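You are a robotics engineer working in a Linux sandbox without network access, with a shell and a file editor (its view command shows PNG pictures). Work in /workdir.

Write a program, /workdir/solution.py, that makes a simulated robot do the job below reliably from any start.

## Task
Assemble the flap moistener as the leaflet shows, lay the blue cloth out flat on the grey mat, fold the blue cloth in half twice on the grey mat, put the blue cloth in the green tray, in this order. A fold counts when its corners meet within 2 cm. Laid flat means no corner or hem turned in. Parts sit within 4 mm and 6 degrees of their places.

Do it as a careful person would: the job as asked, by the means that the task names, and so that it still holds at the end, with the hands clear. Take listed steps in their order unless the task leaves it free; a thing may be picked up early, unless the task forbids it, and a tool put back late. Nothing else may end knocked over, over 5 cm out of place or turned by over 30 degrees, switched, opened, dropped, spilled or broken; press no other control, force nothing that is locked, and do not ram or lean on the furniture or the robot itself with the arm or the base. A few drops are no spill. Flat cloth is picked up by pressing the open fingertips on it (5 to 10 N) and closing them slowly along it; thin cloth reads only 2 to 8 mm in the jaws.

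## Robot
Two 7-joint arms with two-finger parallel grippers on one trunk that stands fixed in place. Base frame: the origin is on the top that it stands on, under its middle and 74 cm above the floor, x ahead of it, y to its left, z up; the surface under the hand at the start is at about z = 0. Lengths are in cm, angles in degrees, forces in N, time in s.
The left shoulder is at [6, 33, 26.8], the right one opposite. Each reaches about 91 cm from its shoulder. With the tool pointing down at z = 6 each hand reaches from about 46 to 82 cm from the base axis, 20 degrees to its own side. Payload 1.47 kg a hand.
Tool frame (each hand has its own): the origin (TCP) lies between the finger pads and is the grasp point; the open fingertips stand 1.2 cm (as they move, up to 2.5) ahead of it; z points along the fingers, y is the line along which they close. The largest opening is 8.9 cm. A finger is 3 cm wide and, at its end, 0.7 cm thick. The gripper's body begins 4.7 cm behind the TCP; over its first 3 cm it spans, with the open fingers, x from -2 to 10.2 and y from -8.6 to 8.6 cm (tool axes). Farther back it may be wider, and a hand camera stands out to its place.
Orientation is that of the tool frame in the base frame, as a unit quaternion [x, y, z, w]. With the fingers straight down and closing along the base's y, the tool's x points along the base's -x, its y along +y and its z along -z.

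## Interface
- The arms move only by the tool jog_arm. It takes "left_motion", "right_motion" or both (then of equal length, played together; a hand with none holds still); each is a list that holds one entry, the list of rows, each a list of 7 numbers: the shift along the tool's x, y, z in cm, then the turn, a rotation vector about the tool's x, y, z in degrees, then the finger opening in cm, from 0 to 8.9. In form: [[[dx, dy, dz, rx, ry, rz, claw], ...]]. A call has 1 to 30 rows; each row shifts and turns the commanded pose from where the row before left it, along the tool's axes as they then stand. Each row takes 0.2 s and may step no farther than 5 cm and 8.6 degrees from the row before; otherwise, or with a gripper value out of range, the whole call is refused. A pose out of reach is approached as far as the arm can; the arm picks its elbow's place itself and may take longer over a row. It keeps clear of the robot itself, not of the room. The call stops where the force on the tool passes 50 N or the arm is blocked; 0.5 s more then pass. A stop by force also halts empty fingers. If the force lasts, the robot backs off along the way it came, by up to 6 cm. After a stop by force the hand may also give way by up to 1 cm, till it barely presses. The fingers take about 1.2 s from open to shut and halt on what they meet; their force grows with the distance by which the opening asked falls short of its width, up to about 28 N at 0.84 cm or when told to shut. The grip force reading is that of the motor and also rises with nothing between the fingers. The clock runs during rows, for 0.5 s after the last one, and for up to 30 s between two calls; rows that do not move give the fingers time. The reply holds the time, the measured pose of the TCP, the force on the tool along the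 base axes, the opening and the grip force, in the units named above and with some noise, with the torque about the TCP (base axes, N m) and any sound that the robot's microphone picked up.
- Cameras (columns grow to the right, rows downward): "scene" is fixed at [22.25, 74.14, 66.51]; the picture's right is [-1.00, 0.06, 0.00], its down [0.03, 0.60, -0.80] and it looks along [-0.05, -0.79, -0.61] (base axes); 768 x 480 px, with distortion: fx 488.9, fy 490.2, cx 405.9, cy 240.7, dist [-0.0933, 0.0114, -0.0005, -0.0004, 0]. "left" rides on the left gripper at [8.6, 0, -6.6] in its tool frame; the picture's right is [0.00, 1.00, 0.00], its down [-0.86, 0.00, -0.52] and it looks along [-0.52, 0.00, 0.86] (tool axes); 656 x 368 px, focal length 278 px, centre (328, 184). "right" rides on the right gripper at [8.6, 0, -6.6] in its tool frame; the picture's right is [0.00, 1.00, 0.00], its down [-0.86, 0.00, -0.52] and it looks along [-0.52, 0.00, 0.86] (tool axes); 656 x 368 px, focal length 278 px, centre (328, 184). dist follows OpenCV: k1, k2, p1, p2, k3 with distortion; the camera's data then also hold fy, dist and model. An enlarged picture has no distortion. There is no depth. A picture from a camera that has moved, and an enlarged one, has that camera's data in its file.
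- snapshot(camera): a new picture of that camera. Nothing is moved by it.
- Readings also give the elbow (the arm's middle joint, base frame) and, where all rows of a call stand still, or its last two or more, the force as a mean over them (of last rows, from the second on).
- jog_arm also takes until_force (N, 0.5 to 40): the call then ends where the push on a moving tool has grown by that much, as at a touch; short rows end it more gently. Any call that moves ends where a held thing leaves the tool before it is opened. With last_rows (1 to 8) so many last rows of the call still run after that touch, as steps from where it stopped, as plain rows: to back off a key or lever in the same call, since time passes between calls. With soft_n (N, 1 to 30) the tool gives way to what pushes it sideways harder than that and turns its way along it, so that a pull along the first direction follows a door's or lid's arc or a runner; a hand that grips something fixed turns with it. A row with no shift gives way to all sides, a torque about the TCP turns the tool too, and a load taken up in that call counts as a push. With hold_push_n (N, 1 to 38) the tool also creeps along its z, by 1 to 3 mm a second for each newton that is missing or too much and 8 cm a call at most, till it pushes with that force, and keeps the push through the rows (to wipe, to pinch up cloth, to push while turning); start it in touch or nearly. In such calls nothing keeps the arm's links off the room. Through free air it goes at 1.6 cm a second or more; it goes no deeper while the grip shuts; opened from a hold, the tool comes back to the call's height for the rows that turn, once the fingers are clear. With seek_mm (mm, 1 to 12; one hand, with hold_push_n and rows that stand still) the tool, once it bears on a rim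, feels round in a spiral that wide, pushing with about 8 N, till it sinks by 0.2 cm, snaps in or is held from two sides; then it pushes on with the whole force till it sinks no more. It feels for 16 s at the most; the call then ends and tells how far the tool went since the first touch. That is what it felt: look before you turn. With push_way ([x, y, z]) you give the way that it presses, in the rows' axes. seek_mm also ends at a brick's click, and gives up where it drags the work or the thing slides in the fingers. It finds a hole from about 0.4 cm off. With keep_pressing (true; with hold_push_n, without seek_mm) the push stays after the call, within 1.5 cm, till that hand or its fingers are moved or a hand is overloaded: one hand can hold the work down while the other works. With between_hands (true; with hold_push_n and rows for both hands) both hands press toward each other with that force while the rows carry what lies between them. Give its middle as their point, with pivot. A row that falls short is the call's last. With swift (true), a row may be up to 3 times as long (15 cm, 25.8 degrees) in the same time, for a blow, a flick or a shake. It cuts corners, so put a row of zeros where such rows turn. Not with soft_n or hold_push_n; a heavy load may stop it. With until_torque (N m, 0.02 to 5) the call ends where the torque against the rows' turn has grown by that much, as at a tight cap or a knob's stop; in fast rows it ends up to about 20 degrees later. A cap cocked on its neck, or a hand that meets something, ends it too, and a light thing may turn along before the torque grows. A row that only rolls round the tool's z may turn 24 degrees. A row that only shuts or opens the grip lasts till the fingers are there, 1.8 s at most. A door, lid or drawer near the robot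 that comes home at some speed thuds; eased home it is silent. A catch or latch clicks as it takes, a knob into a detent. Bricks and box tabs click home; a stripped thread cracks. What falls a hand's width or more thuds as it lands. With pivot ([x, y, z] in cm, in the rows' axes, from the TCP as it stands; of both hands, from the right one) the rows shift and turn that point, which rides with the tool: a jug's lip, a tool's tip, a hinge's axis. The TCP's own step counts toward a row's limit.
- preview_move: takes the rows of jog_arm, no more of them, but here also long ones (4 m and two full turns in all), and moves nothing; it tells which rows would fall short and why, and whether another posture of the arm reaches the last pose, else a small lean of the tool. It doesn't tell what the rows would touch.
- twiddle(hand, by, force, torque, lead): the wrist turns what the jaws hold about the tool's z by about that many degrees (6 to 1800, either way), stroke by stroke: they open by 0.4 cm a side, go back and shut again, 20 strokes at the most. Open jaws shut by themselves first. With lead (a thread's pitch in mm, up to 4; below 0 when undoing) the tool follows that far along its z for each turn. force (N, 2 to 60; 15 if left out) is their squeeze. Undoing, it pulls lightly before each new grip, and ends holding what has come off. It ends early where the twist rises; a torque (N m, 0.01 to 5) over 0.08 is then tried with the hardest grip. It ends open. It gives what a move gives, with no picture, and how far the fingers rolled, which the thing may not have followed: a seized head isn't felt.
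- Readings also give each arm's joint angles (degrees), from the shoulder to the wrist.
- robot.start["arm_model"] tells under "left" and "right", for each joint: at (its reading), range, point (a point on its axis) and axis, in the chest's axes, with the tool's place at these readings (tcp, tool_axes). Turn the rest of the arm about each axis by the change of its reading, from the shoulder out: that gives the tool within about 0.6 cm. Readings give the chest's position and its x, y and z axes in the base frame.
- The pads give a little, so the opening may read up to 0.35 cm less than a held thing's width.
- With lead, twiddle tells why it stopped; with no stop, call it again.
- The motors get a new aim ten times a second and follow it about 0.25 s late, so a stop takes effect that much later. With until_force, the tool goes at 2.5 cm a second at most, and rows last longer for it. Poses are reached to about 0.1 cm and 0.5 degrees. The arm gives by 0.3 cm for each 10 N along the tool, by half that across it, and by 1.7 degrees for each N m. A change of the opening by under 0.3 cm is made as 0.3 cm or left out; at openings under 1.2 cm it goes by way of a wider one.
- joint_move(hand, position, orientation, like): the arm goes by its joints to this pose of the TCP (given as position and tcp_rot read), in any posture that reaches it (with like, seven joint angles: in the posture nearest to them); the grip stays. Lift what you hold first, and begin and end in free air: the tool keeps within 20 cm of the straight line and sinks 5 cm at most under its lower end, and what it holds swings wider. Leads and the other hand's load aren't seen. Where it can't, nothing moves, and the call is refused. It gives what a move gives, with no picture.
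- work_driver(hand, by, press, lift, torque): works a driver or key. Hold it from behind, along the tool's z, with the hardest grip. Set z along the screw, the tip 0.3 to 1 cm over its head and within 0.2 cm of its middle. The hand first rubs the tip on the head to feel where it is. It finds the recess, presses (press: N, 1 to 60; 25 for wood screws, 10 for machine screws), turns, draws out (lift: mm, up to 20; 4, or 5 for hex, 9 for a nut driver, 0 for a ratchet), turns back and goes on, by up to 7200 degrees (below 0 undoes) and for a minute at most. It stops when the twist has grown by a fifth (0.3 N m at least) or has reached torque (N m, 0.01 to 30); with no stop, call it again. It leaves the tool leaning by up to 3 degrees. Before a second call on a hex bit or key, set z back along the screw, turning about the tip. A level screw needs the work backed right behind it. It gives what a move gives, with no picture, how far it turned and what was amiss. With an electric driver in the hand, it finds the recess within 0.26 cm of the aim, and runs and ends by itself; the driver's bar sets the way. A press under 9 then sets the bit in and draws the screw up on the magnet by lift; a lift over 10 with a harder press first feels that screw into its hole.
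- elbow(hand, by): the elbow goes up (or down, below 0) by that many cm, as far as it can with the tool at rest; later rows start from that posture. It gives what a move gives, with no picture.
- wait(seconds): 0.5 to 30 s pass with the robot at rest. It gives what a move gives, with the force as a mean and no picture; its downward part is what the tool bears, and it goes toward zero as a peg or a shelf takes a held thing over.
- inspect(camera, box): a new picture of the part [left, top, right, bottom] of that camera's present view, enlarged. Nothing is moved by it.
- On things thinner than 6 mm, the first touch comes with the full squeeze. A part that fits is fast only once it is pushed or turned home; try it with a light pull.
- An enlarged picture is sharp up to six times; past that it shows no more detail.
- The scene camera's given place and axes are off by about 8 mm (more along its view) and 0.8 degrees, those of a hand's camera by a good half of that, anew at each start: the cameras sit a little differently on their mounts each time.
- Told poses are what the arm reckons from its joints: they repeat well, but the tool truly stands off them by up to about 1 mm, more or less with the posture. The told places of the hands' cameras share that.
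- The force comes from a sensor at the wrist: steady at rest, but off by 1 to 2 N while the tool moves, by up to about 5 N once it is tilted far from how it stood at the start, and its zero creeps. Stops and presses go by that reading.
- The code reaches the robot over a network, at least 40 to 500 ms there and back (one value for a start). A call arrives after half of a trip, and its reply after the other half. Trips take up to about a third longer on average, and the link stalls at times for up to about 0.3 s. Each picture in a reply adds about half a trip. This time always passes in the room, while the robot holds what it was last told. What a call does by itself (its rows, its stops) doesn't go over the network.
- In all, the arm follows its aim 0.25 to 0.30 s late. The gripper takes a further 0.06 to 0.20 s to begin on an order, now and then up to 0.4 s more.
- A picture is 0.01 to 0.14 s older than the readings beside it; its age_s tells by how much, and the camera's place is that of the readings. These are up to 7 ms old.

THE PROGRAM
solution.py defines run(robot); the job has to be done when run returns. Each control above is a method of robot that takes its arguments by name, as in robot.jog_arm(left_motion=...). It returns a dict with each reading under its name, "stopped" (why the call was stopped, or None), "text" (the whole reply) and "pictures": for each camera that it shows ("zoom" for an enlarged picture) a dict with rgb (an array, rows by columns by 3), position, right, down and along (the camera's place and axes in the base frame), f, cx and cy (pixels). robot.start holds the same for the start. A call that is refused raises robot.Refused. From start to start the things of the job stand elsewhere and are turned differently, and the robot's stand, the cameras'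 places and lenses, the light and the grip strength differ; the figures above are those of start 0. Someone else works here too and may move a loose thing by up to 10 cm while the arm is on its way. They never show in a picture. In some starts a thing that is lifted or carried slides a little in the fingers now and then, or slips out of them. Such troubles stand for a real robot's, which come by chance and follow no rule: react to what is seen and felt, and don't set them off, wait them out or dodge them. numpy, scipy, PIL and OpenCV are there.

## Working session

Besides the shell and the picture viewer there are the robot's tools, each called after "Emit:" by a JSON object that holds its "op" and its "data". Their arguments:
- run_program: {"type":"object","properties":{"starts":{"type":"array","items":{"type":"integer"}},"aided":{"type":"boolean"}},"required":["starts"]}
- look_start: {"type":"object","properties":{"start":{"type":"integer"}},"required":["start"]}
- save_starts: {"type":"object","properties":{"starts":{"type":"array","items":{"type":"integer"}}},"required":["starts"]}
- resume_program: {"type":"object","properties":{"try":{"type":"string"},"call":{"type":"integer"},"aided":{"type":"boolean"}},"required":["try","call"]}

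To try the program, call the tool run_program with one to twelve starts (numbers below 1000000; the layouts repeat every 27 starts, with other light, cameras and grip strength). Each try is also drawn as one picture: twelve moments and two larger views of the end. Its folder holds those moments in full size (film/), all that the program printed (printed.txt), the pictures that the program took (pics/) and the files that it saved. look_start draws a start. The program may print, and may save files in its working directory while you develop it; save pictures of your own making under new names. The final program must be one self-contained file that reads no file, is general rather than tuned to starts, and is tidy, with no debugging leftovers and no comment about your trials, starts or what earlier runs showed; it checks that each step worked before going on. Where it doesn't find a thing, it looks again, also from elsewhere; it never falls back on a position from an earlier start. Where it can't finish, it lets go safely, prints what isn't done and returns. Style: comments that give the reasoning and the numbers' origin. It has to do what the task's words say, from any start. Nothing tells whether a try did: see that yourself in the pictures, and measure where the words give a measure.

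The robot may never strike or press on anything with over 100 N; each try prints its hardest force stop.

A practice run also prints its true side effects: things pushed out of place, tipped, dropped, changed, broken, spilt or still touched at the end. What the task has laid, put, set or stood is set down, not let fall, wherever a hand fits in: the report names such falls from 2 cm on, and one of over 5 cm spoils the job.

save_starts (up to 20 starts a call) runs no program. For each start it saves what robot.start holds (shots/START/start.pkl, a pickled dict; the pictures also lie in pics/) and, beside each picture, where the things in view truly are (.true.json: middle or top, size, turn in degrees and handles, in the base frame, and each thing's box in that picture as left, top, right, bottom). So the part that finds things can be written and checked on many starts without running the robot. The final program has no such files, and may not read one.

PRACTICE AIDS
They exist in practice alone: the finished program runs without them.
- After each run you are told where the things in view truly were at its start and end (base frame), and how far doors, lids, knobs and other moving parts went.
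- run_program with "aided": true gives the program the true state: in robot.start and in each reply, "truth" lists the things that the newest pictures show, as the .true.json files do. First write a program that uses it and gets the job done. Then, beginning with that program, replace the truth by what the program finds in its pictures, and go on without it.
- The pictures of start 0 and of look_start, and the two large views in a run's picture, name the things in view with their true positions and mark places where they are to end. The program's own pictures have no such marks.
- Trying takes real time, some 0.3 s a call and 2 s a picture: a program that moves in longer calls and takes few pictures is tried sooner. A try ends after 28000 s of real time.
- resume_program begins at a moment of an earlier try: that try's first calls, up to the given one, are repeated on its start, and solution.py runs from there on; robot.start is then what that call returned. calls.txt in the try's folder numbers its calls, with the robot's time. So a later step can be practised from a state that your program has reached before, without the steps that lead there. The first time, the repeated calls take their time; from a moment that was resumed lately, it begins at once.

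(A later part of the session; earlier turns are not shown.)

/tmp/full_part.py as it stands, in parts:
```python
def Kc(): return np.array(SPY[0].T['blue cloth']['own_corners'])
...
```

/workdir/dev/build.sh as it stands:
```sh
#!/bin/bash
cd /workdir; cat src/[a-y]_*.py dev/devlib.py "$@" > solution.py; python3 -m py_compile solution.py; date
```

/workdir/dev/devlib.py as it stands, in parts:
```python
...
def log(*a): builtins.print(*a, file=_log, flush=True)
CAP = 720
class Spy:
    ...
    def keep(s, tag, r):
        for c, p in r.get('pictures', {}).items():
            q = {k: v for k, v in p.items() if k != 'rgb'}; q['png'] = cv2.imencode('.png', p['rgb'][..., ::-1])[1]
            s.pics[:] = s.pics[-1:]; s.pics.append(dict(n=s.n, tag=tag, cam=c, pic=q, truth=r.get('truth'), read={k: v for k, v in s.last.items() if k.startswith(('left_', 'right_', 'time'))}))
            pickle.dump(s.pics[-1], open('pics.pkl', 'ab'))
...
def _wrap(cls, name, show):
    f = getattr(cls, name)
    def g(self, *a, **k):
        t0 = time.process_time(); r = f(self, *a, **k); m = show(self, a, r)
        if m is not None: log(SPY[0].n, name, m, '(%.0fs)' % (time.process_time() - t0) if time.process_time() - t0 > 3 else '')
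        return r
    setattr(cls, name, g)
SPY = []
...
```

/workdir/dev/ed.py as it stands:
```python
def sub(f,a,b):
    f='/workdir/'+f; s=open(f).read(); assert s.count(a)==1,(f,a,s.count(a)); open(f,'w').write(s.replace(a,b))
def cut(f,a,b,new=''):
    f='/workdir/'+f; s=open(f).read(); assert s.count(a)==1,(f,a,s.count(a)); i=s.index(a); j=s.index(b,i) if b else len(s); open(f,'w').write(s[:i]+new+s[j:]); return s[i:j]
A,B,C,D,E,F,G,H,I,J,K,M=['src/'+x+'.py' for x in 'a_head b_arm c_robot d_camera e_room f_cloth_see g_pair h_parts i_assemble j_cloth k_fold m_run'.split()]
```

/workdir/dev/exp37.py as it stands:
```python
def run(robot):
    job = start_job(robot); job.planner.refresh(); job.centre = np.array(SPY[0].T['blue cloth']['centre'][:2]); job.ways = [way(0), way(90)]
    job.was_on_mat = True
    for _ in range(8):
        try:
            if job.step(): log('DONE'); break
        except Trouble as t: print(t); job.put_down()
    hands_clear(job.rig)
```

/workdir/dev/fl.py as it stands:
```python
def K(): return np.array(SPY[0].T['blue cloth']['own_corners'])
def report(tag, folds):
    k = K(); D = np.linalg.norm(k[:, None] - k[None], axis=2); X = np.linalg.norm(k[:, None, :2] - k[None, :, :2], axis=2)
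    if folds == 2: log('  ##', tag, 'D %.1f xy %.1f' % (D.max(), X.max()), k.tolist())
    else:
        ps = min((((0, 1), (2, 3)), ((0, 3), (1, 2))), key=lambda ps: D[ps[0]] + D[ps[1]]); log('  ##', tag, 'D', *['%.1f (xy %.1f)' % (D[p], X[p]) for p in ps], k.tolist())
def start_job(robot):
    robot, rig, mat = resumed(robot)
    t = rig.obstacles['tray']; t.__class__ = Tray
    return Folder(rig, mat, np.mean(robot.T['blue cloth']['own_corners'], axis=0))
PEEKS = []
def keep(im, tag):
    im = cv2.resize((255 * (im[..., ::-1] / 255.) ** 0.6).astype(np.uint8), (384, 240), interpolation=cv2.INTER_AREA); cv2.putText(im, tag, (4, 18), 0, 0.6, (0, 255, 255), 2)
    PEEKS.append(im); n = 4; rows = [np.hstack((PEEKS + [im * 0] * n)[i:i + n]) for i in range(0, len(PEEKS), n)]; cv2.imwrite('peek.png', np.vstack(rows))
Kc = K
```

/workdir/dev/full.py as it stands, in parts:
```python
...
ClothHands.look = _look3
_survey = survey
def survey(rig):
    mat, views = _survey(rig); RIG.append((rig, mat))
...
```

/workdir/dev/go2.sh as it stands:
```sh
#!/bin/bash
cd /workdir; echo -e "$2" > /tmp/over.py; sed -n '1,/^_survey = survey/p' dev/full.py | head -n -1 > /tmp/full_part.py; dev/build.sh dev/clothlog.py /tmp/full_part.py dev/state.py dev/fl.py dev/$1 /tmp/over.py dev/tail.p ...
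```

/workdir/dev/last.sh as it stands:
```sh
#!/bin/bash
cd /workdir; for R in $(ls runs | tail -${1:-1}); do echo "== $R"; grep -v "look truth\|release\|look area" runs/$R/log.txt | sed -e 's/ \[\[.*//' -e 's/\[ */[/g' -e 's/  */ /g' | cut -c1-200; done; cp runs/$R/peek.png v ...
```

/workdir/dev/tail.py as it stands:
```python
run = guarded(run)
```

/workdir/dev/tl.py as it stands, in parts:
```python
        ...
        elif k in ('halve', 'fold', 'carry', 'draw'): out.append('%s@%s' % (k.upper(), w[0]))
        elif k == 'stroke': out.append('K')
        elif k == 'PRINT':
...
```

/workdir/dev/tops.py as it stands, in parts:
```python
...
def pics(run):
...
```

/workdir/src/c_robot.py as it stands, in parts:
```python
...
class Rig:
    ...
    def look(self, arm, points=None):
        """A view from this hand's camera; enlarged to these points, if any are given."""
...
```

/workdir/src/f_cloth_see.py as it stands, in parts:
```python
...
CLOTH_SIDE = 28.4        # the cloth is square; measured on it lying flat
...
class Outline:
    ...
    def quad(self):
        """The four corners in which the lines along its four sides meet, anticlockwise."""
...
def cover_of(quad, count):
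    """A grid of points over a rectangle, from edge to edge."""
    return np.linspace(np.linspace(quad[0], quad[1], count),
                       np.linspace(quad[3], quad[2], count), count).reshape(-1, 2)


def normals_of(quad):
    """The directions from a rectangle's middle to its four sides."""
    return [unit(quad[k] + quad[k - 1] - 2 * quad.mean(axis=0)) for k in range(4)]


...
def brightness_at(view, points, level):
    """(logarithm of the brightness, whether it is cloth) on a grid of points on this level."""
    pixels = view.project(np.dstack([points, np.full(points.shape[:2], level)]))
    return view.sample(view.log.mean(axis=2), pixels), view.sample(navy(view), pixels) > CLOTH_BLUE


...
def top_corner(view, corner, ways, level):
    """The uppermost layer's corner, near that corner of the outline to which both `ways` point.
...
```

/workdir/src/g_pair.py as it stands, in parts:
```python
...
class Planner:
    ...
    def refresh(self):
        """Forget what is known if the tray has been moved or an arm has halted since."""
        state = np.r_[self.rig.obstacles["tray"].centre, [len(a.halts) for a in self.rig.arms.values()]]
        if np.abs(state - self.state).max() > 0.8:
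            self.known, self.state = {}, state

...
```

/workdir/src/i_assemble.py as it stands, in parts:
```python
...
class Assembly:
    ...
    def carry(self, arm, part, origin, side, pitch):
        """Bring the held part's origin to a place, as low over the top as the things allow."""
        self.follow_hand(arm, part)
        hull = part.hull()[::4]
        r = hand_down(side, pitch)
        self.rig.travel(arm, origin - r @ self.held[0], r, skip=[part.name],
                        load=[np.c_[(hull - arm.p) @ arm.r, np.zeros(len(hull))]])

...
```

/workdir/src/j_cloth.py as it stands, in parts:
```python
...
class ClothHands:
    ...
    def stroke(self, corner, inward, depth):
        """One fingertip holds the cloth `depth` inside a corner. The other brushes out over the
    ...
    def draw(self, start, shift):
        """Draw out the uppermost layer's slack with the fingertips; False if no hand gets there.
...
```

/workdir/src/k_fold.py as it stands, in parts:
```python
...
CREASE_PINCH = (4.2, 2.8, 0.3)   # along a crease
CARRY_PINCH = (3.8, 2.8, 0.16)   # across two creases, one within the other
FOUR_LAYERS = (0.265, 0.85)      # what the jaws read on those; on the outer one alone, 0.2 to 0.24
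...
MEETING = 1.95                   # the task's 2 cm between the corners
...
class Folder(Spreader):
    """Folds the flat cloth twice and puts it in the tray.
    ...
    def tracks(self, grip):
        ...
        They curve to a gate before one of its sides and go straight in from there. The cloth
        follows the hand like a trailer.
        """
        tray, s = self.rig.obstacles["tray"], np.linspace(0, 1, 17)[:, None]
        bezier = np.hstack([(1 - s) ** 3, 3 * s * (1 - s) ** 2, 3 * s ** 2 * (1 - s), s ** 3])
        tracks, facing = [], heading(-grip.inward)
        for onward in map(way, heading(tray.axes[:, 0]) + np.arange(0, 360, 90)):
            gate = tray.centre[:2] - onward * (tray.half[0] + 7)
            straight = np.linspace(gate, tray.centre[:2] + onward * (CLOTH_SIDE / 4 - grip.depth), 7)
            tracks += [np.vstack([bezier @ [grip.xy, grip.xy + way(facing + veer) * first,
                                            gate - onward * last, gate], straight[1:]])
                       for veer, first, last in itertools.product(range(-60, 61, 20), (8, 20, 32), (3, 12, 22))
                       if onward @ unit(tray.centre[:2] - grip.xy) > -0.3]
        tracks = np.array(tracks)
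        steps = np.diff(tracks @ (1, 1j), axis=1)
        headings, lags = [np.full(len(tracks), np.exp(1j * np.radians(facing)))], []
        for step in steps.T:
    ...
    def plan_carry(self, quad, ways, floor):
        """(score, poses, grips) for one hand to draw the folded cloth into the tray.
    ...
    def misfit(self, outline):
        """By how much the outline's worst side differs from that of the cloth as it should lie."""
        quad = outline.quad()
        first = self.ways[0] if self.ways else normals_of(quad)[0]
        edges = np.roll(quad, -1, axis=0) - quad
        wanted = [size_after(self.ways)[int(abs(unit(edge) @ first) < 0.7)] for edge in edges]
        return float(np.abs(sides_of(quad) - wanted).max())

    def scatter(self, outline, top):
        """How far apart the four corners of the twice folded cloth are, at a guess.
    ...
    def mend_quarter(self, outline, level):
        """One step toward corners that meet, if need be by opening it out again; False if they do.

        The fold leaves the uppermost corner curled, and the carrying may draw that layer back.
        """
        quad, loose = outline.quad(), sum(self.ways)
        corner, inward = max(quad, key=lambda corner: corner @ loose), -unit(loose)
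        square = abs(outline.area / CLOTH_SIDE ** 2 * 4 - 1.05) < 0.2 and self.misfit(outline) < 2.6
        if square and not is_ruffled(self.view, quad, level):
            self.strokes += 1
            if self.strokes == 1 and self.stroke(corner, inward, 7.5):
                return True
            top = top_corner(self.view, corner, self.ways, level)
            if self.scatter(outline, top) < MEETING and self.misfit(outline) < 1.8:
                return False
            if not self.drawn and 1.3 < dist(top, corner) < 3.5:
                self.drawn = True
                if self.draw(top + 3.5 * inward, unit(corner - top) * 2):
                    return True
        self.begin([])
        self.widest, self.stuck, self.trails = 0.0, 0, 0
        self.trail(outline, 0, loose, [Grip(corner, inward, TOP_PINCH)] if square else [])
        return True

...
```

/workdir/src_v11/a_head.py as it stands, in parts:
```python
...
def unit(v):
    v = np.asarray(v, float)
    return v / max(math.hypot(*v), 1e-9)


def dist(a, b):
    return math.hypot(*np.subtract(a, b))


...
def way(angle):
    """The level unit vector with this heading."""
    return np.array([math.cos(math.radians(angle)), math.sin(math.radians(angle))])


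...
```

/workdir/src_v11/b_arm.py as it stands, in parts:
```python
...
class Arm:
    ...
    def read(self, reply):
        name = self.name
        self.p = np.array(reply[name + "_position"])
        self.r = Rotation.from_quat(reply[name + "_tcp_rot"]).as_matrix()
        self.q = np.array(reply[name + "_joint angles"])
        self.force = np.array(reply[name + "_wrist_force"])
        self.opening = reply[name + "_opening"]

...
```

```bash
cd /workdir; cat runs/098_start17/log.txt | tail -22; grep -n "def free" -A22 src/c_robot.py; grep -n "class Tray" -A40 src/*.py | head -70
```

```text
  File "solution.py", line 3478, in run
    try: f(robot)
         ~^^^^^^^
  File "solution.py", line 3604, in run
    if job.step(): log('DONE'); break
       ~~~~~~~~^^
  File "solution.py", line 3352, in step
    if (self.mend_quarter(outline, level) if folds == 2 else
        ~~~~~~~~~~~~~~~~~^^^^^^^^^^^^^^^^
  File "solution.py", line 3329, in mend_quarter
    if square and not is_ruffled(self.view, quad, level):
                      ~~~~~~~~~~^^^^^^^^^^^^^^^^^^^^^^^^
  File "solution.py", line 1303, in is_ruffled
    light, _ = brightness_at(view, cover_of(quad * 0.56 + quad.mean(axis=0) * 0.44, 160), level)
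               ~~~~~~~~~~~~~^^^^^^^^^^^^^^^^^^^^^^^^^^^^^^^^^^^^^^^^^^^^^^^^^^^^^^^^^^^^^^^^^^^^
  File "solution.py", line 1294, in brightness_at
    pixels = view.project(np.dstack([points, np.full(points.shape[:2], level)]))
  File "solution.py", line 815, in project
    local = (np.asarray(points, float) - p) @ r
             ~~~~~~~~~~~~~~~~~~~~~~~~~~^~~
ValueError: operands could not be broadcast together with shapes (25600,2,2) (3,) 

60:    def free(self, points, skip=()):
61-        """How far something that lay on these points would be from things, the robot's feet and
62-        the top's edge; one figure for each set of points, if there are several."""
63-        feet = np.vstack([MAST[:1]] + [arm.shape[:1] for arm in self.arms.values()])
64-        flat = np.reshape(points, (-1, 3))
65-        gaps = [(cdist(flat, feet[:, :3]) - feet[:, 3]).min(axis=1),
66-                WALL_FROM_MAT + EDGE_FROM_MAT - self.obstacles["wall"].distance(flat),
67-                *(thing.distance(flat) for name, thing in self.obstacles.items() if name not in skip)]
68-        return np.min(gaps, axis=0).reshape(np.shape(points)[:-1]).min(axis=-1)
69-
70-    def bulk(self, arm, q=None, opening=None):
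71-        """All of an arm's spheres, as it stands or in posture q, for the other arm to keep off."""
72-        own = arm.spheres(arm.q if q is None else q, arm.claw if opening is None else opening)
73-        own[:len(arm.link_of), 3] += GUARD_MARGINS[arm.link_of]
74-        return own
75-
76-    def best_posture(self, arm, p, r, opening, skip=(), other=None, enough=2.5):
77-        """(clearance, posture) for a pose; the elbow swings aside only where that gains room."""
78-        best = (-99.0, None)
79-        for swing in (0, 30, -30, 55, -55):
80-            q = arm.posture(p, r, swing)
81-            room = self.clearance(arm, q, opening, skip, other)
82-            room = min(room, enough) - abs(swing) / 40 if swing else room
src/a_head.py:116:class Tray(Box):
src/a_head.py-117-    """A box of which only the rim stands in the way."""
src/a_head.py-118-
src/a_head.py-119-    def inside(self, points):
src/a_head.py-120-        """How far these points lie within its rim, seen from above."""
src/a_head.py-121-        local = (points[:, :2] - self.centre[:2]) @ self.axes[:2, :2]
src/a_head.py-122-        return (self.half[:2] - np.abs(local)).min(axis=1)
src/a_head.py-123-
src/a_head.py-124-    def distance(self, points):
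src/a_head.py-125-        return np.maximum(super().distance(points), self.inside(points))
src/a_head.py-126-
src/a_head.py-127-
src/a_head.py-128-class Board(Box):
src/a_head.py-129-    """A box whose front (its own -y side) leans back from the foot: the leaflet on its stand."""
src/a_head.py-130-
src/a_head.py-131-    LEAN = 29.6      # measured on the leaflet's print
src/a_head.py-132-
src/a_head.py-133-    def distance(self, points):
src/a_head.py-134-        local = (points - self.centre) @ self.axes + self.half
src/a_head.py-135-        front = local[:, 2] * np.sin(np.radians(self.LEAN)) - local[:, 1] * np.cos(
src/a_head.py-136-            np.radians(self.LEAN))
src/a_head.py-137-        return np.maximum(super().distance(points), front)
src/a_head.py-138-
src/a_head.py-139-
```

```bash
cd /workdir; sed -n 95,209p src/f_cloth_see.py; grep -n "def cover_of" -A10 src/*.py
```

```text
        count = len(self.loop)
        return self.loop[(first + np.arange((last - first) % count + 1)) % count]

    def depth(self, xy):
        return depth_in(self.loop, xy)

    def hems(self):
        """(doubt, corner, corner) for each stretch of the outline that may be a whole hem."""
        found = []
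        for first, last in itertools.permutations(self.corners, 2):
            run = np.vstack([first.xy, self.run(first.index, last.index)[22:-22], last.xy])
            length = np.linalg.norm(np.diff(run, axis=0), axis=1).sum()
            if len(run) > 2 and 19 < dist(first.xy, last.xy) < CLOTH_SIDE + 2 and length < CLOTH_SIDE + 6:
                found.append((max(abs(length - CLOTH_SIDE) - 0.6, 0) / 4 + bulge(run) / 6
                              + (first.oddness() + last.oddness()) / 2
                              + (first.cut + last.cut) / 10, first, last))
        return sorted(found, key=lambda hem: hem[0])

    def ends(self):
        """The two points that lie farthest apart, as corners."""
        spans = np.linalg.norm(self.loop[:, None] - self.loop[None], axis=2)
        return [Corner(self.loop, index) for index in np.unravel_index(spans.argmax(), spans.shape)]

    def quad(self):
        """The four corners in which the lines along its four sides meet, anticlockwise."""
        box = cv2.boxPoints(cv2.minAreaRect(np.float32(self.loop)))
        box = box if area_of(box) > 0 else box[::-1]
        ends = [int(np.argmin(np.linalg.norm(self.loop - corner, axis=1))) for corner in box]
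        runs = [self.run(a, b) for a, b in zip(ends, np.roll(ends, -1))]
        if min(map(len, runs)) < 20:
            return np.array(box, float)
        lines = [line_through(run[len(run) // 10:-len(run) // 10]) for run in runs]
        return np.array([meeting(lines[k - 1], lines[k]) for k in range(4)])


def sides_of(quad):
    return np.linalg.norm(np.roll(quad, -1, axis=0) - quad, axis=1)


def rectangle_at(middle, along, length, width):
    """The corners of a rectangle, anticlockwise."""
    signs = np.array([(-1, -1), (1, -1), (1, 1), (-1, 1)])
    return middle + signs * (length / 2, width / 2) @ np.array([along, left_of(along)])


def cover_of(quad, count):
    """A grid of points over a rectangle, from edge to edge."""
    return np.linspace(np.linspace(quad[0], quad[1], count),
                       np.linspace(quad[3], quad[2], count), count).reshape(-1, 2)


def normals_of(quad):
    """The directions from a rectangle's middle to its four sides."""
    return [unit(quad[k] + quad[k - 1] - 2 * quad.mean(axis=0)) for k in range(4)]


def trace_cloth(views, centre, reach, level):
    """(outline, whether all of it shows) of the largest blue patch round a point, or (None, False).

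    Each place is taken from the first of the views that shows it.
    """
    chart = Chart(centre, reach, reach / 300)
    blue = chart.lay(views[0], navy(views[0]), level)
    for view in views[1:]:
        blue = np.where(np.isnan(blue), chart.lay(view, navy(view), level), blue)
    mask = cv2.morphologyEx(np.uint8(np.nan_to_num(blue) > CLOTH_BLUE), cv2.MORPH_OPEN,
                            np.ones((3, 3), np.uint8))
    contours = cv2.findContours(mask, cv2.RETR_EXTERNAL, cv2.CHAIN_APPROX_NONE)[0]
    contour = max(contours, key=cv2.contourArea, default=None)
    if contour is None or cv2.contourArea(contour) * chart.step ** 2 < 60:
        return None, False
    columns, rows = contour[:, 0].T
    unseen = ndimage.binary_dilation(np.isnan(blue), iterations=3, border_value=1)
    loop = ndimage.gaussian_filter1d(chart.xy[rows, columns], 1.5, axis=0, mode="wrap")
    return Outline(loop), not unseen[rows, columns].any()


def brightness_at(view, points, level):
    """(logarithm of the brightness, whether it is cloth) on a grid of points on this level."""
    pixels = view.project(np.dstack([points, np.full(points.shape[:2], level)]))
    return view.sample(view.log.mean(axis=2), pixels), view.sample(navy(view), pixels) > CLOTH_BLUE


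def is_ruffled(view, quad, level):
    """Whether an edge or a deep wrinkle crosses the middle of this rectangle.

    The weave's grain changes the brightness by up to 0.2 a centimetre, an edge by 0.3 to 1.5.
    """
    light, _ = brightness_at(view, cover_of(quad * 0.56 + quad.mean(axis=0) * 0.44, 160), level)
    return np.percentile(ndimage.gaussian_gradient_magnitude(light, 3), 98) / 0.05 > 0.29


def top_corner(view, corner, ways, level):
    """The uppermost layer's corner, near that corner of the outline to which both `ways` point.

    Each layer shades the one below, so its edge is a line across which the brightness rises
    inward. The innermost line that stands out of the weave's grain is the uppermost layer's.
    """
    step, slopes, lines = 0.05, np.arange(-0.35, 0.36, 0.05), []
    depths, spans = np.arange(-1.5, 7, step), np.arange(1.5, 6.5, 0.1)[:, None]
    for out, along in (ways, ways[::-1]):
        edges = []
        for slope in slopes:
            points = corner - spans[..., None] * along - (depths + slope * (spans - 4))[..., None] * out
            rise, border = (ndimage.gaussian_filter(np.float32(values), (3, 1.8), order=(0, 1)) / step
                            for values in brightness_at(view, points, level))
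            edges.append(np.maximum(np.percentile(rise, 30, axis=0), border.mean(axis=0) / 8))
        strength = np.max(edges, axis=0)
        least = min(0.06 + 1.6 * np.median(np.abs(rise[:, depths > 2])), strength.max())
        peaks = (strength == ndimage.maximum_filter1d(strength, 11)) & (strength >= least)
        inmost = np.flatnonzero(peaks)[-1]
        slope = slopes[np.argmax(edges, axis=0)[inmost]]
        lines.append((depths[inmost] - 4 * slope, slope))
    (a, s), (b, t) = lines
    return corner - np.linalg.solve([[1, -s], [-t, 1]], [a, b]) @ ways
src/f_cloth_see.py:140:def cover_of(quad, count):
src/f_cloth_see.py-141-    """A grid of points over a rectangle, from edge to edge."""
src/f_cloth_see.py-142-    return np.linspace(np.linspace(quad[0], quad[1], count),
src/f_cloth_see.py-143-                       np.linspace(quad[3], quad[2], count), count).reshape(-1, 2)
src/f_cloth_see.py-144-
src/f_cloth_see.py-145-
src/f_cloth_see.py-146-def normals_of(quad):
src/f_cloth_see.py-147-    """The directions from a rectangle's middle to its four sides."""
src/f_cloth_see.py-148-    return [unit(quad[k] + quad[k - 1] - 2 * quad.mean(axis=0)) for k in range(4)]
src/f_cloth_see.py-149-
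src/f_cloth_see.py-150-
```

```bash
cd /workdir/dev; python3 - <<'EOF'
from ed import *
sub(F,'''    light, _ = brightness_at(view, cover_of(quad * 0.56 + quad.mean(axis=0) * 0.44, 160), level)
''','''    middle = cover_of(quad * 0.56 + quad.mean(axis=0) * 0.44, 160).reshape(160, 160, 2)
    light, _ = brightness_at(view, middle, level)
''')
EOF
./go2.sh exp37.py ''
```

```text
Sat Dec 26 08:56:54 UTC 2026
```

Emit:
{"op": "resume_program", "data": {"try": "084_start17", "call": 249, "aided": true}}

```text
start 17: the program ran to its end; ended at 572 s after 28 calls; force stops 0; side effects: none; picture: runs/099_start17/film.png
truly, at the start (base frame, cm): moistener foot middle [10.7, -11.5, 0.8], turned -59.0 degrees; blue well middle [28.2, -19.4, 2.6], turned -13.0 degrees; felt wick middle [41.9, -30.9, 0.9], turned -46.0 degrees; white roller middle [28.2, -30.2, 2.2], turned 11.0 degrees; steel collar middle [39.4, -18.7, 0.6], turned -66.0 degrees; blue cloth middle [27.2, 13.6, 2.4], its own corners [[25.1, 16.6, 0.1], [24.3, 3.1, 0.2], [23.0, 14.8, 4.7], [25.2, 24.0, 0.1]], 21% lying open; moistener leaflet middle [60.9, -22.1, 13.3], turned -101.0 degrees; green tray middle [27.2, -48.7, 1.1], turned -82.0 degrees; roller chock middle [28.3, -30.2, 0.6], turned -79.0 degrees
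truly, at the end (base frame, cm): moistener foot middle [10.7, -11.5, 0.8], turned -59.0 degrees; blue well middle [10.7, -11.5, 3.6], turned -59.0 degrees; white roller middle [10.6, -11.4, 5.2], turned 31.0 degrees; steel collar middle [10.6, -11.5, 6.0], turned -59.0 degrees; blue cloth middle [27.6, -47.2, 0.8], its own corners [[33.2, -39.6, 0.5], [33.6, -39.6, 0.5], [33.6, -39.3, 1.4], [33.2, -41.1, 1.9]], 25% lying open; grey mat top [28.3, 14.0, 0.0], turned -90.0 degrees; green tray top [27.2, -48.7, 0.4], turned -82.0 degrees; yellow t-shirt middle [28.8, 49.4, 5.2], its own corners (two of the hem, then the upper outer ends) [[38.5, 52.5, 4.9], [38.2, 46.0, 5.5], [31.6, 43.8, 5.0], [31.0, 55.0, 5.0]], the middle of its top edge [38.7, 49.5, 4.7], 28% lying open; folded yellow t-shirt middle [30.6, 48.8, 3.0], turned -89.0 degrees; green tray middle [27.2, -48.7, 1.1], turned -82.0 degrees; folded yellow t-shirt middle [30.1, 49.2, 1.0], turned -91.0 degrees; roller chock middle [28.3, -30.2, 0.6], turned -79.0 degrees
```

```bash
cd /workdir/dev; ./last.sh 1 2>&1 | tail -40
```

```text
== 099_start17
 ## folds 2 carried 0 ways [0, 90] misfit 0.7 D 1.7 xy 1.3
9 stroke K True 
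 ## folds 2 carried 0 ways [4, 92] misfit 0.8 D 1.8 xy 1.4
13 plan_next 1.13 
19 pinch r 0.35 
20 take_up 0.35 
24 carry 
 ## folds 2 carried 1 ways [7, 96] misfit 1.0 D 2.1 xy 1.8
DONE
cp: cannot stat 'runs/099_start17/peek.png': No such file or directory
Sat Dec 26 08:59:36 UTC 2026
```

```bash
cd /workdir; grep "@@\|score\|misfit" runs/097_start17/log.txt | cut -c1-200
```

```text
  @@ start D 1.7 xy 1.3 (-0.2 -0.2 z0.1) (0.3 0.0 z0.1) (0.4 0.5 z0.7) (-0.5 -0.4 z1.5)
    misfit 0.7 inside -59.0
score 1.615
  @@ shut 0.35 D 1.9 xy 1.6 (-0.2 -0.1 z0.1) (0.3 0.2 z0.1) (0.3 0.7 z0.8) (-0.4 -0.7 z1.6)
  @@ gate 0.33 D 2.1 xy 1.8 (-0.2 0.0 z0.1) (0.3 0.3 z0.1) (0.3 0.7 z0.9) (-0.5 -1.0 z1.6)
  @@ rim D 2.2 xy 1.8 (-0.2 0.0 z0.8) (0.1 0.4 z1.1) (-0.2 0.7 z1.9) (0.2 -1.1 z2.7)
  @@ down D 2.3 xy 2.1 (0.0 0.3 z0.5) (0.4 0.3 z0.7) (0.2 0.7 z1.5) (-0.6 -1.3 z2.0)
  @@ tray D 2.2 xy 2.0 (-0.0 0.2 z0.5) (0.4 0.2 z0.6) (0.1 0.7 z1.4) (-0.5 -1.2 z2.0)
    misfit 1.0 inside 3.1
```

```bash
cd /workdir/dev; cat > exp37.py <<'EOF'
def offs(job, tag):
    job.rig.robot.snapshot(camera='scene'); k = Kc(); D = np.linalg.norm(k[:, None] - k[None], axis=2); X = np.linalg.norm(k[:, None, :2] - k[None, :, :2], axis=2)
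    w = np.array(job.ways); ref = k[:, :2].mean(0)
    log('  @@', tag, 'D %.1f xy %.1f' % (D.max(), X.max()), *['(%.1f %.1f z%.1f)' % (*(w @ (c[:2] - ref)), c[2]) for c in k])
def last(tag): keep(cv2.imdecode(SPY[0].pics[-1]['pic']['png'], 1)[..., ::-1], tag)
def peek(job, tag, level):
    o = job.look(22, level); job.ways = [max(normals_of(o.quad()), key=lambda n: n @ old) for old in job.ways]
    last(tag); offs(job, tag); c = max(o.quad(), key=lambda c: c @ sum(job.ways)); top = top_corner(job.view, c, job.ways, level)
    log('  @@    top', np.array(job.ways) @ (top - c), 'scatter %.1f' % job.scatter(o, top)); return o, c, top
def run(robot):
    job = start_job(robot); job.planner.refresh(); job.centre = np.array(SPY[0].T['blue cloth']['centre'][:2]); job.ways = [way(0), way(90)]
    job.was_on_mat = True
    o, c, top = peek(job, 'start', 0.7)
    job.carry(o, *job.plan_carry(o.quad(), job.ways, -2.5)[1:])
    o, c, top = peek(job, 'tray', 1.1)
    inward = -unit(sum(job.ways))
    job.draw(top + 3.5 * inward, unit(c - top) * 2)
    o, c, top = peek(job, 'drawn', 1.1)
    job.stroke(c, inward, 7.5)
    o, c, top = peek(job, 'stroked', 1.1)
EOF
./go2.sh exp37.py 'CARRY_PINCH = (3.0, 2.0, 0.16)\nFOUR_LAYERS = (0.1, 0.9)'
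```

```text
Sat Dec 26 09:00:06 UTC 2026
```

Emit:
{"op": "resume_program", "data": {"try": "084_start17", "call": 249, "aided": true}}

```text
start 17: the program ran to its end; ended at 564 s after 30 calls; force stops 0; side effects: none; picture: runs/100_start17/film.png
truly, at the start (base frame, cm): moistener foot middle [10.7, -11.5, 0.8], turned -59.0 degrees; blue well middle [28.2, -19.4, 2.6], turned -13.0 degrees; felt wick middle [41.9, -30.9, 0.9], turned -46.0 degrees; white roller middle [28.2, -30.2, 2.2], turned 11.0 degrees; steel collar middle [39.4, -18.7, 0.6], turned -66.0 degrees; blue cloth middle [27.2, 13.6, 2.4], its own corners [[25.1, 16.6, 0.1], [24.3, 3.1, 0.2], [23.0, 14.8, 4.7], [25.2, 24.0, 0.1]], 21% lying open; moistener leaflet middle [60.9, -22.1, 13.3], turned -101.0 degrees; green tray middle [27.2, -48.7, 1.1], turned -82.0 degrees; roller chock middle [28.3, -30.2, 0.6], turned -79.0 degrees
truly, at the end (base frame, cm): moistener foot middle [10.7, -11.5, 0.8], turned -59.0 degrees; blue well middle [10.7, -11.5, 3.6], turned -59.0 degrees; white roller middle [10.6, -11.4, 5.2], turned 31.0 degrees; steel collar middle [10.6, -11.5, 6.0], turned -59.0 degrees; blue cloth middle [25.0, -47.0, 1.0], its own corners [[28.7, -38.5, 0.5], [28.6, -38.1, 0.5], [28.0, -38.2, 2.4], [29.1, -39.8, 2.0]], 25% lying open; grey mat top [28.3, 14.0, 0.0], turned -90.0 degrees; green tray top [27.2, -48.7, 0.4], turned -82.0 degrees; yellow t-shirt middle [28.8, 49.4, 5.2], its own corners (two of the hem, then the upper outer ends) [[38.5, 52.5, 4.9], [38.2, 46.0, 5.5], [31.6, 43.8, 5.0], [31.0, 55.0, 5.0]], the middle of its top edge [38.7, 49.5, 4.7], 28% lying open; folded yellow t-shirt middle [30.6, 48.8, 3.0], turned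 -89.0 degrees; green tray middle [27.2, -48.7, 1.1], turned -82.0 degrees; folded yellow t-shirt middle [30.1, 49.2, 1.0], turned -91.0 degrees; roller chock middle [28.3, -30.2, 0.6], turned -79.0 degrees
```

```bash
cd /workdir/dev; ./last.sh 1 2>&1 | grep -v "##" | tail -40
```

```text
== 100_start17
 @@ start D 1.7 xy 1.3 (-0.2 -0.2 z0.1) (0.3 0.0 z0.1) (0.4 0.5 z0.7) (-0.5 -0.4 z1.5)
 @@ top [-0.82 -0.91] scatter 1.5
11 pinch r 0.29 
12 take_up 0.20 
16 carry 
 @@ tray D 3.3 xy 3.2 (0.1 0.6 z0.5) (0.3 0.7 z0.7) (-0.1 1.0 z1.4) (-0.3 -2.2 z1.9)
 @@ top [-0.56 -3.02] scatter 3.6
24 draw True 
 @@ drawn D 2.3 xy 1.9 (0.2 0.1 z0.5) (0.3 0.5 z0.5) (-0.3 0.7 z2.4) (-0.1 -1.3 z2.0)
 @@ top [-0.31 -2.1 ] scatter 2.1
27 stroke K False 
 @@ stroked D 2.3 xy 1.9 (0.2 0.1 z0.5) (0.3 0.5 z0.5) (-0.3 0.7 z2.4) (-0.1 -1.3 z2.0)
 @@ top [-0.33 -2.15] scatter 2.0
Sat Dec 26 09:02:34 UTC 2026
```

View /workdir/view/a.png

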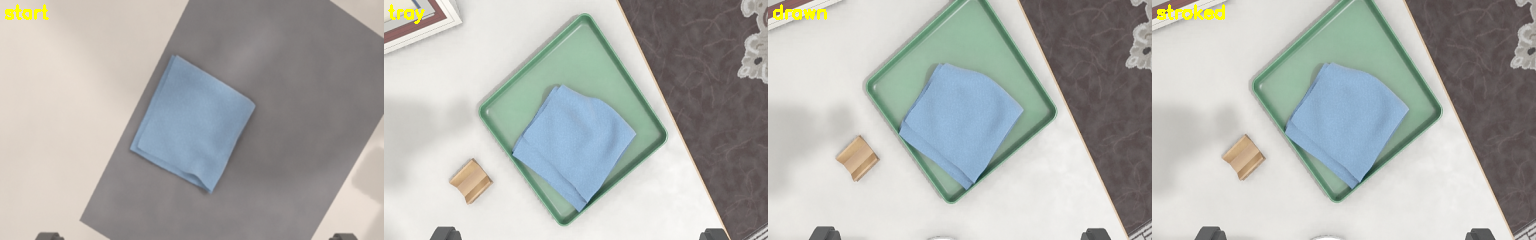

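```bash
cd /workdir/dev; sed -i '/job.stroke(c, inward, 7.5)/,$d' exp37.py; ./go2.sh exp37.py ''
```

```text
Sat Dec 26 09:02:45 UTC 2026
```

Emit:
{"op": "resume_program", "data": {"try": "084_start17", "call": 249, "aided": true}}

```text
start 17: the program ran to its end; ended at 562 s after 27 calls; force stops 0; side effects: none; picture: runs/101_start17/film.png
truly, at the start (base frame, cm): moistener foot middle [10.7, -11.5, 0.8], turned -59.0 degrees; blue well middle [28.2, -19.4, 2.6], turned -13.0 degrees; felt wick middle [41.9, -30.9, 0.9], turned -46.0 degrees; white roller middle [28.2, -30.2, 2.2], turned 11.0 degrees; steel collar middle [39.4, -18.7, 0.6], turned -66.0 degrees; blue cloth middle [27.2, 13.6, 2.4], its own corners [[25.1, 16.6, 0.1], [24.3, 3.1, 0.2], [23.0, 14.8, 4.7], [25.2, 24.0, 0.1]], 21% lying open; moistener leaflet middle [60.9, -22.1, 13.3], turned -101.0 degrees; green tray middle [27.2, -48.7, 1.1], turned -82.0 degrees; roller chock middle [28.3, -30.2, 0.6], turned -79.0 degrees
truly, at the end (base frame, cm): moistener foot middle [10.7, -11.5, 0.8], turned -59.0 degrees; blue well middle [10.7, -11.5, 3.6], turned -59.0 degrees; white roller middle [10.6, -11.4, 5.2], turned 31.0 degrees; steel collar middle [10.6, -11.5, 6.0], turned -59.0 degrees; blue cloth middle [27.9, -47.5, 0.8], its own corners [[33.5, -40.4, 0.5], [33.9, -40.1, 0.5], [34.0, -39.6, 1.1], [34.0, -40.3, 1.9]], 26% lying open; grey mat top [28.3, 14.0, 0.0], turned -90.0 degrees; green tray top [27.2, -48.7, 0.4], turned -82.0 degrees; yellow t-shirt middle [28.8, 49.4, 5.2], its own corners (two of the hem, then the upper outer ends) [[38.5, 52.5, 4.9], [38.2, 46.0, 5.5], [31.6, 43.8, 5.0], [31.0, 55.0, 5.0]], the middle of its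 top edge [38.7, 49.5, 4.7], 28% lying open; folded yellow t-shirt middle [30.6, 48.8, 3.0], turned -89.0 degrees; folded yellow t-shirt middle [30.1, 49.2, 1.0], turned -91.0 degrees; green tray middle [27.2, -48.7, 1.1], turned -82.0 degrees; roller chock middle [28.3, -30.2, 0.6], turned -79.0 degrees
```

```bash
cd /workdir/dev; ./go2.sh exp37.py 'CARRY_PINCH = (4.8, 3.2, 0.3)'
```

```text
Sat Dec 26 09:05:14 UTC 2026
```

Emit:
{"op": "resume_program", "data": {"try": "084_start17", "call": 249, "aided": true}}

```text
start 17: the program ran to its end; ended at 563 s after 27 calls; force stops 0; side effects: none; picture: runs/102_start17/film.png
truly, at the start (base frame, cm): moistener foot middle [10.7, -11.5, 0.8], turned -59.0 degrees; blue well middle [28.2, -19.4, 2.6], turned -13.0 degrees; felt wick middle [41.9, -30.9, 0.9], turned -46.0 degrees; white roller middle [28.2, -30.2, 2.2], turned 11.0 degrees; steel collar middle [39.4, -18.7, 0.6], turned -66.0 degrees; blue cloth middle [27.2, 13.6, 2.4], its own corners [[25.1, 16.6, 0.1], [24.3, 3.1, 0.2], [23.0, 14.8, 4.7], [25.2, 24.0, 0.1]], 21% lying open; moistener leaflet middle [60.9, -22.1, 13.3], turned -101.0 degrees; green tray middle [27.2, -48.7, 1.1], turned -82.0 degrees; roller chock middle [28.3, -30.2, 0.6], turned -79.0 degrees
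truly, at the end (base frame, cm): moistener foot middle [10.7, -11.5, 0.8], turned -59.0 degrees; blue well middle [10.7, -11.5, 3.6], turned -59.0 degrees; white roller middle [10.6, -11.4, 5.2], turned 31.0 degrees; steel collar middle [10.6, -11.5, 6.0], turned -59.0 degrees; blue cloth middle [26.5, -47.1, 0.9], its own corners [[31.4, -39.8, 0.5], [32.0, -39.3, 0.5], [32.1, -38.7, 1.1], [32.1, -39.5, 1.8]], 26% lying open; grey mat top [28.3, 14.0, 0.0], turned -90.0 degrees; green tray top [27.2, -48.7, 0.4], turned -82.0 degrees; yellow t-shirt middle [28.8, 49.4, 5.2], its own corners (two of the hem, then the upper outer ends) [[38.5, 52.5, 4.9], [38.2, 46.0, 5.5], [31.6, 43.8, 5.0], [31.0, 55.0, 5.0]], the middle of its top edge [38.7, 49.5, 4.7], 28% lying open; folded yellow t-shirt middle [30.6, 48.8, 3.0], turned -89.0 degrees; folded yellow t-shirt middle [30.1, 49.2, 1.0], turned -91.0 degrees; green tray middle [27.2, -48.7, 1.1], turned -82.0 degrees; roller chock middle [28.3, -30.2, 0.6], turned -79.0 degrees
```

```bash
cd /workdir/dev; ./last.sh 2 2>&1 | grep -v "##" | tail -40; python3 -c "
import cv2,numpy as np,os
R=sorted(os.listdir('/workdir/runs'))[-2:]
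cv2.imwrite('/workdir/view/a.png',np.vstack([cv2.imread('/workdir/runs/%s/peek.png'%r)[:, :1152] for r in R]))"
```

```text
== 101_start17
 @@ start D 1.7 xy 1.3 (-0.2 -0.2 z0.1) (0.3 0.0 z0.1) (0.4 0.5 z0.7) (-0.5 -0.4 z1.5)
 @@ top [-0.82 -0.91] scatter 1.5
11 pinch r 0.35 
12 take_up 0.33 
16 carry 
 @@ tray D 2.2 xy 1.9 (-0.1 0.2 z0.5) (0.3 0.3 z0.5) (0.3 0.6 z1.4) (-0.4 -1.1 z2.0)
 @@ top [-0.84 -1.37] scatter 1.4
24 draw True 
 @@ drawn D 1.5 xy 0.9 (-0.4 -0.3 z0.5) (0.0 -0.0 z0.5) (0.2 0.5 z1.1) (0.1 -0.2 z1.9)
 @@ top [-0.19 -0.45] scatter 1.4
== 102_start17
 @@ start D 1.7 xy 1.3 (-0.2 -0.2 z0.1) (0.3 0.0 z0.1) (0.4 0.5 z0.7) (-0.5 -0.4 z1.5)
 @@ top [-0.82 -0.91] scatter 1.5
11 pinch r 0.59 
12 take_up 0.35 
16 carry 
 @@ tray D 2.0 xy 1.7 (-0.1 0.3 z0.5) (0.3 0.2 z0.5) (0.2 0.6 z1.3) (-0.4 -1.0 z1.9)
 @@ top [-0.71 -1.12] scatter 1.2
24 draw True 
 @@ drawn D 1.5 xy 1.3 (-0.6 -0.4 z0.5) (0.1 0.0 z0.5) (0.3 0.6 z1.1) (0.2 -0.2 z1.8)
 @@ top [-0. -0.8] scatter 0.6
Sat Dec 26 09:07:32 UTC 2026
```

View /workdir/view/a.png

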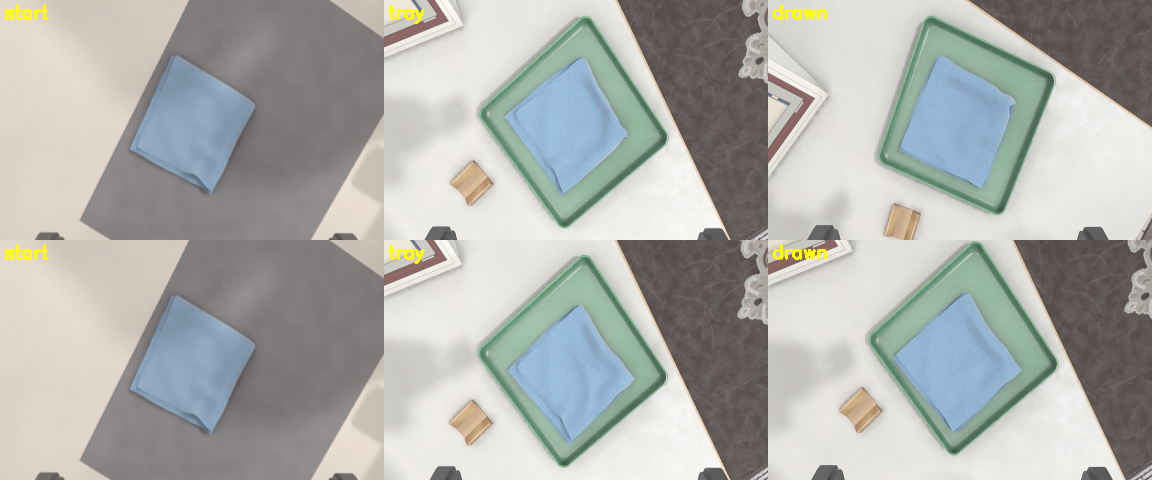

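```bash
cd /workdir/dev; python3 - <<'EOF'
from ed import *
sub(K,'CARRY_PINCH = (3.8, 2.8, 0.16)  ','CARRY_PINCH = (4.4, 3.0, 0.22)  ')
sub(K,'''            if self.scatter(outline, top) < MEETING and self.misfit(outline) < 1.8:
                return False
            if not self.drawn and 1.3 < dist(top, corner) < 3.5:
                self.drawn = True
                if self.draw(top + 3.5 * inward, unit(corner - top) * 2):
                    return True
''','''            if not self.drawn and 1.2 < dist(top, corner) < 3.7:
                self.drawn = True
                if self.draw(top + 3.5 * inward, unit(corner - top) * 2):
                    return True
            if self.scatter(outline, top) < MEETING and self.misfit(outline) < 1.8:
                return False
''')
sub(K,'tray.centre[:2] + onward * (CLOTH_SIDE / 4 - grip.depth), 7)','tray.centre[:2] + onward * (CLOTH_SIDE / 4 - grip.depth + 1), 7)')
s=open('/workdir/dev/full.py').read()
s=s.replace("_survey = survey\n","""def _scatter(s, a, r):
    k = Kc() if 'blue cloth' in SPY[0].T else np.zeros((4, 3)); w = np.array(s.ways); c = max(a[0].quad(), key=lambda c: c @ sum(s.ways))
    return '%.1f top %s true %s' % (r, w @ (a[1] - c), ' '.join('(%.1f %.1f z%.1f)' % (*(w @ (x[:2] - c)), x[2]) for x in k[np.argsort(k[:, 2])]))
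_wrap(Folder, 'scatter', _scatter)
_wrap(Folder, 'site', lambda s, a, r: None if time.process_time() - T0[0] < 3 else 'slow')
_site = Folder.site
T0 = [0]
def _site2(s, *a):
    T0[0] = time.process_time(); return _site(s, *a)
Folder.site = _site2
_survey = survey
""")
open('/workdir/dev/full.py','w').write(s)
s=open('/workdir/dev/tl.py').read()
s=s.replace("        elif k == 'stroke'","        elif k == 'scatter': out.append('~' + w[2])\n        elif k == 'stroke'")
open('/workdir/dev/tl.py','w').write(s)
EOF
sed -i 's/^CAP = 720/CAP = 640/' devlib.py; ./build.sh dev/clothlog.py dev/full.py dev/tail.py; cp -r ../src ../src_v12
```

```text
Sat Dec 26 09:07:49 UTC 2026
```

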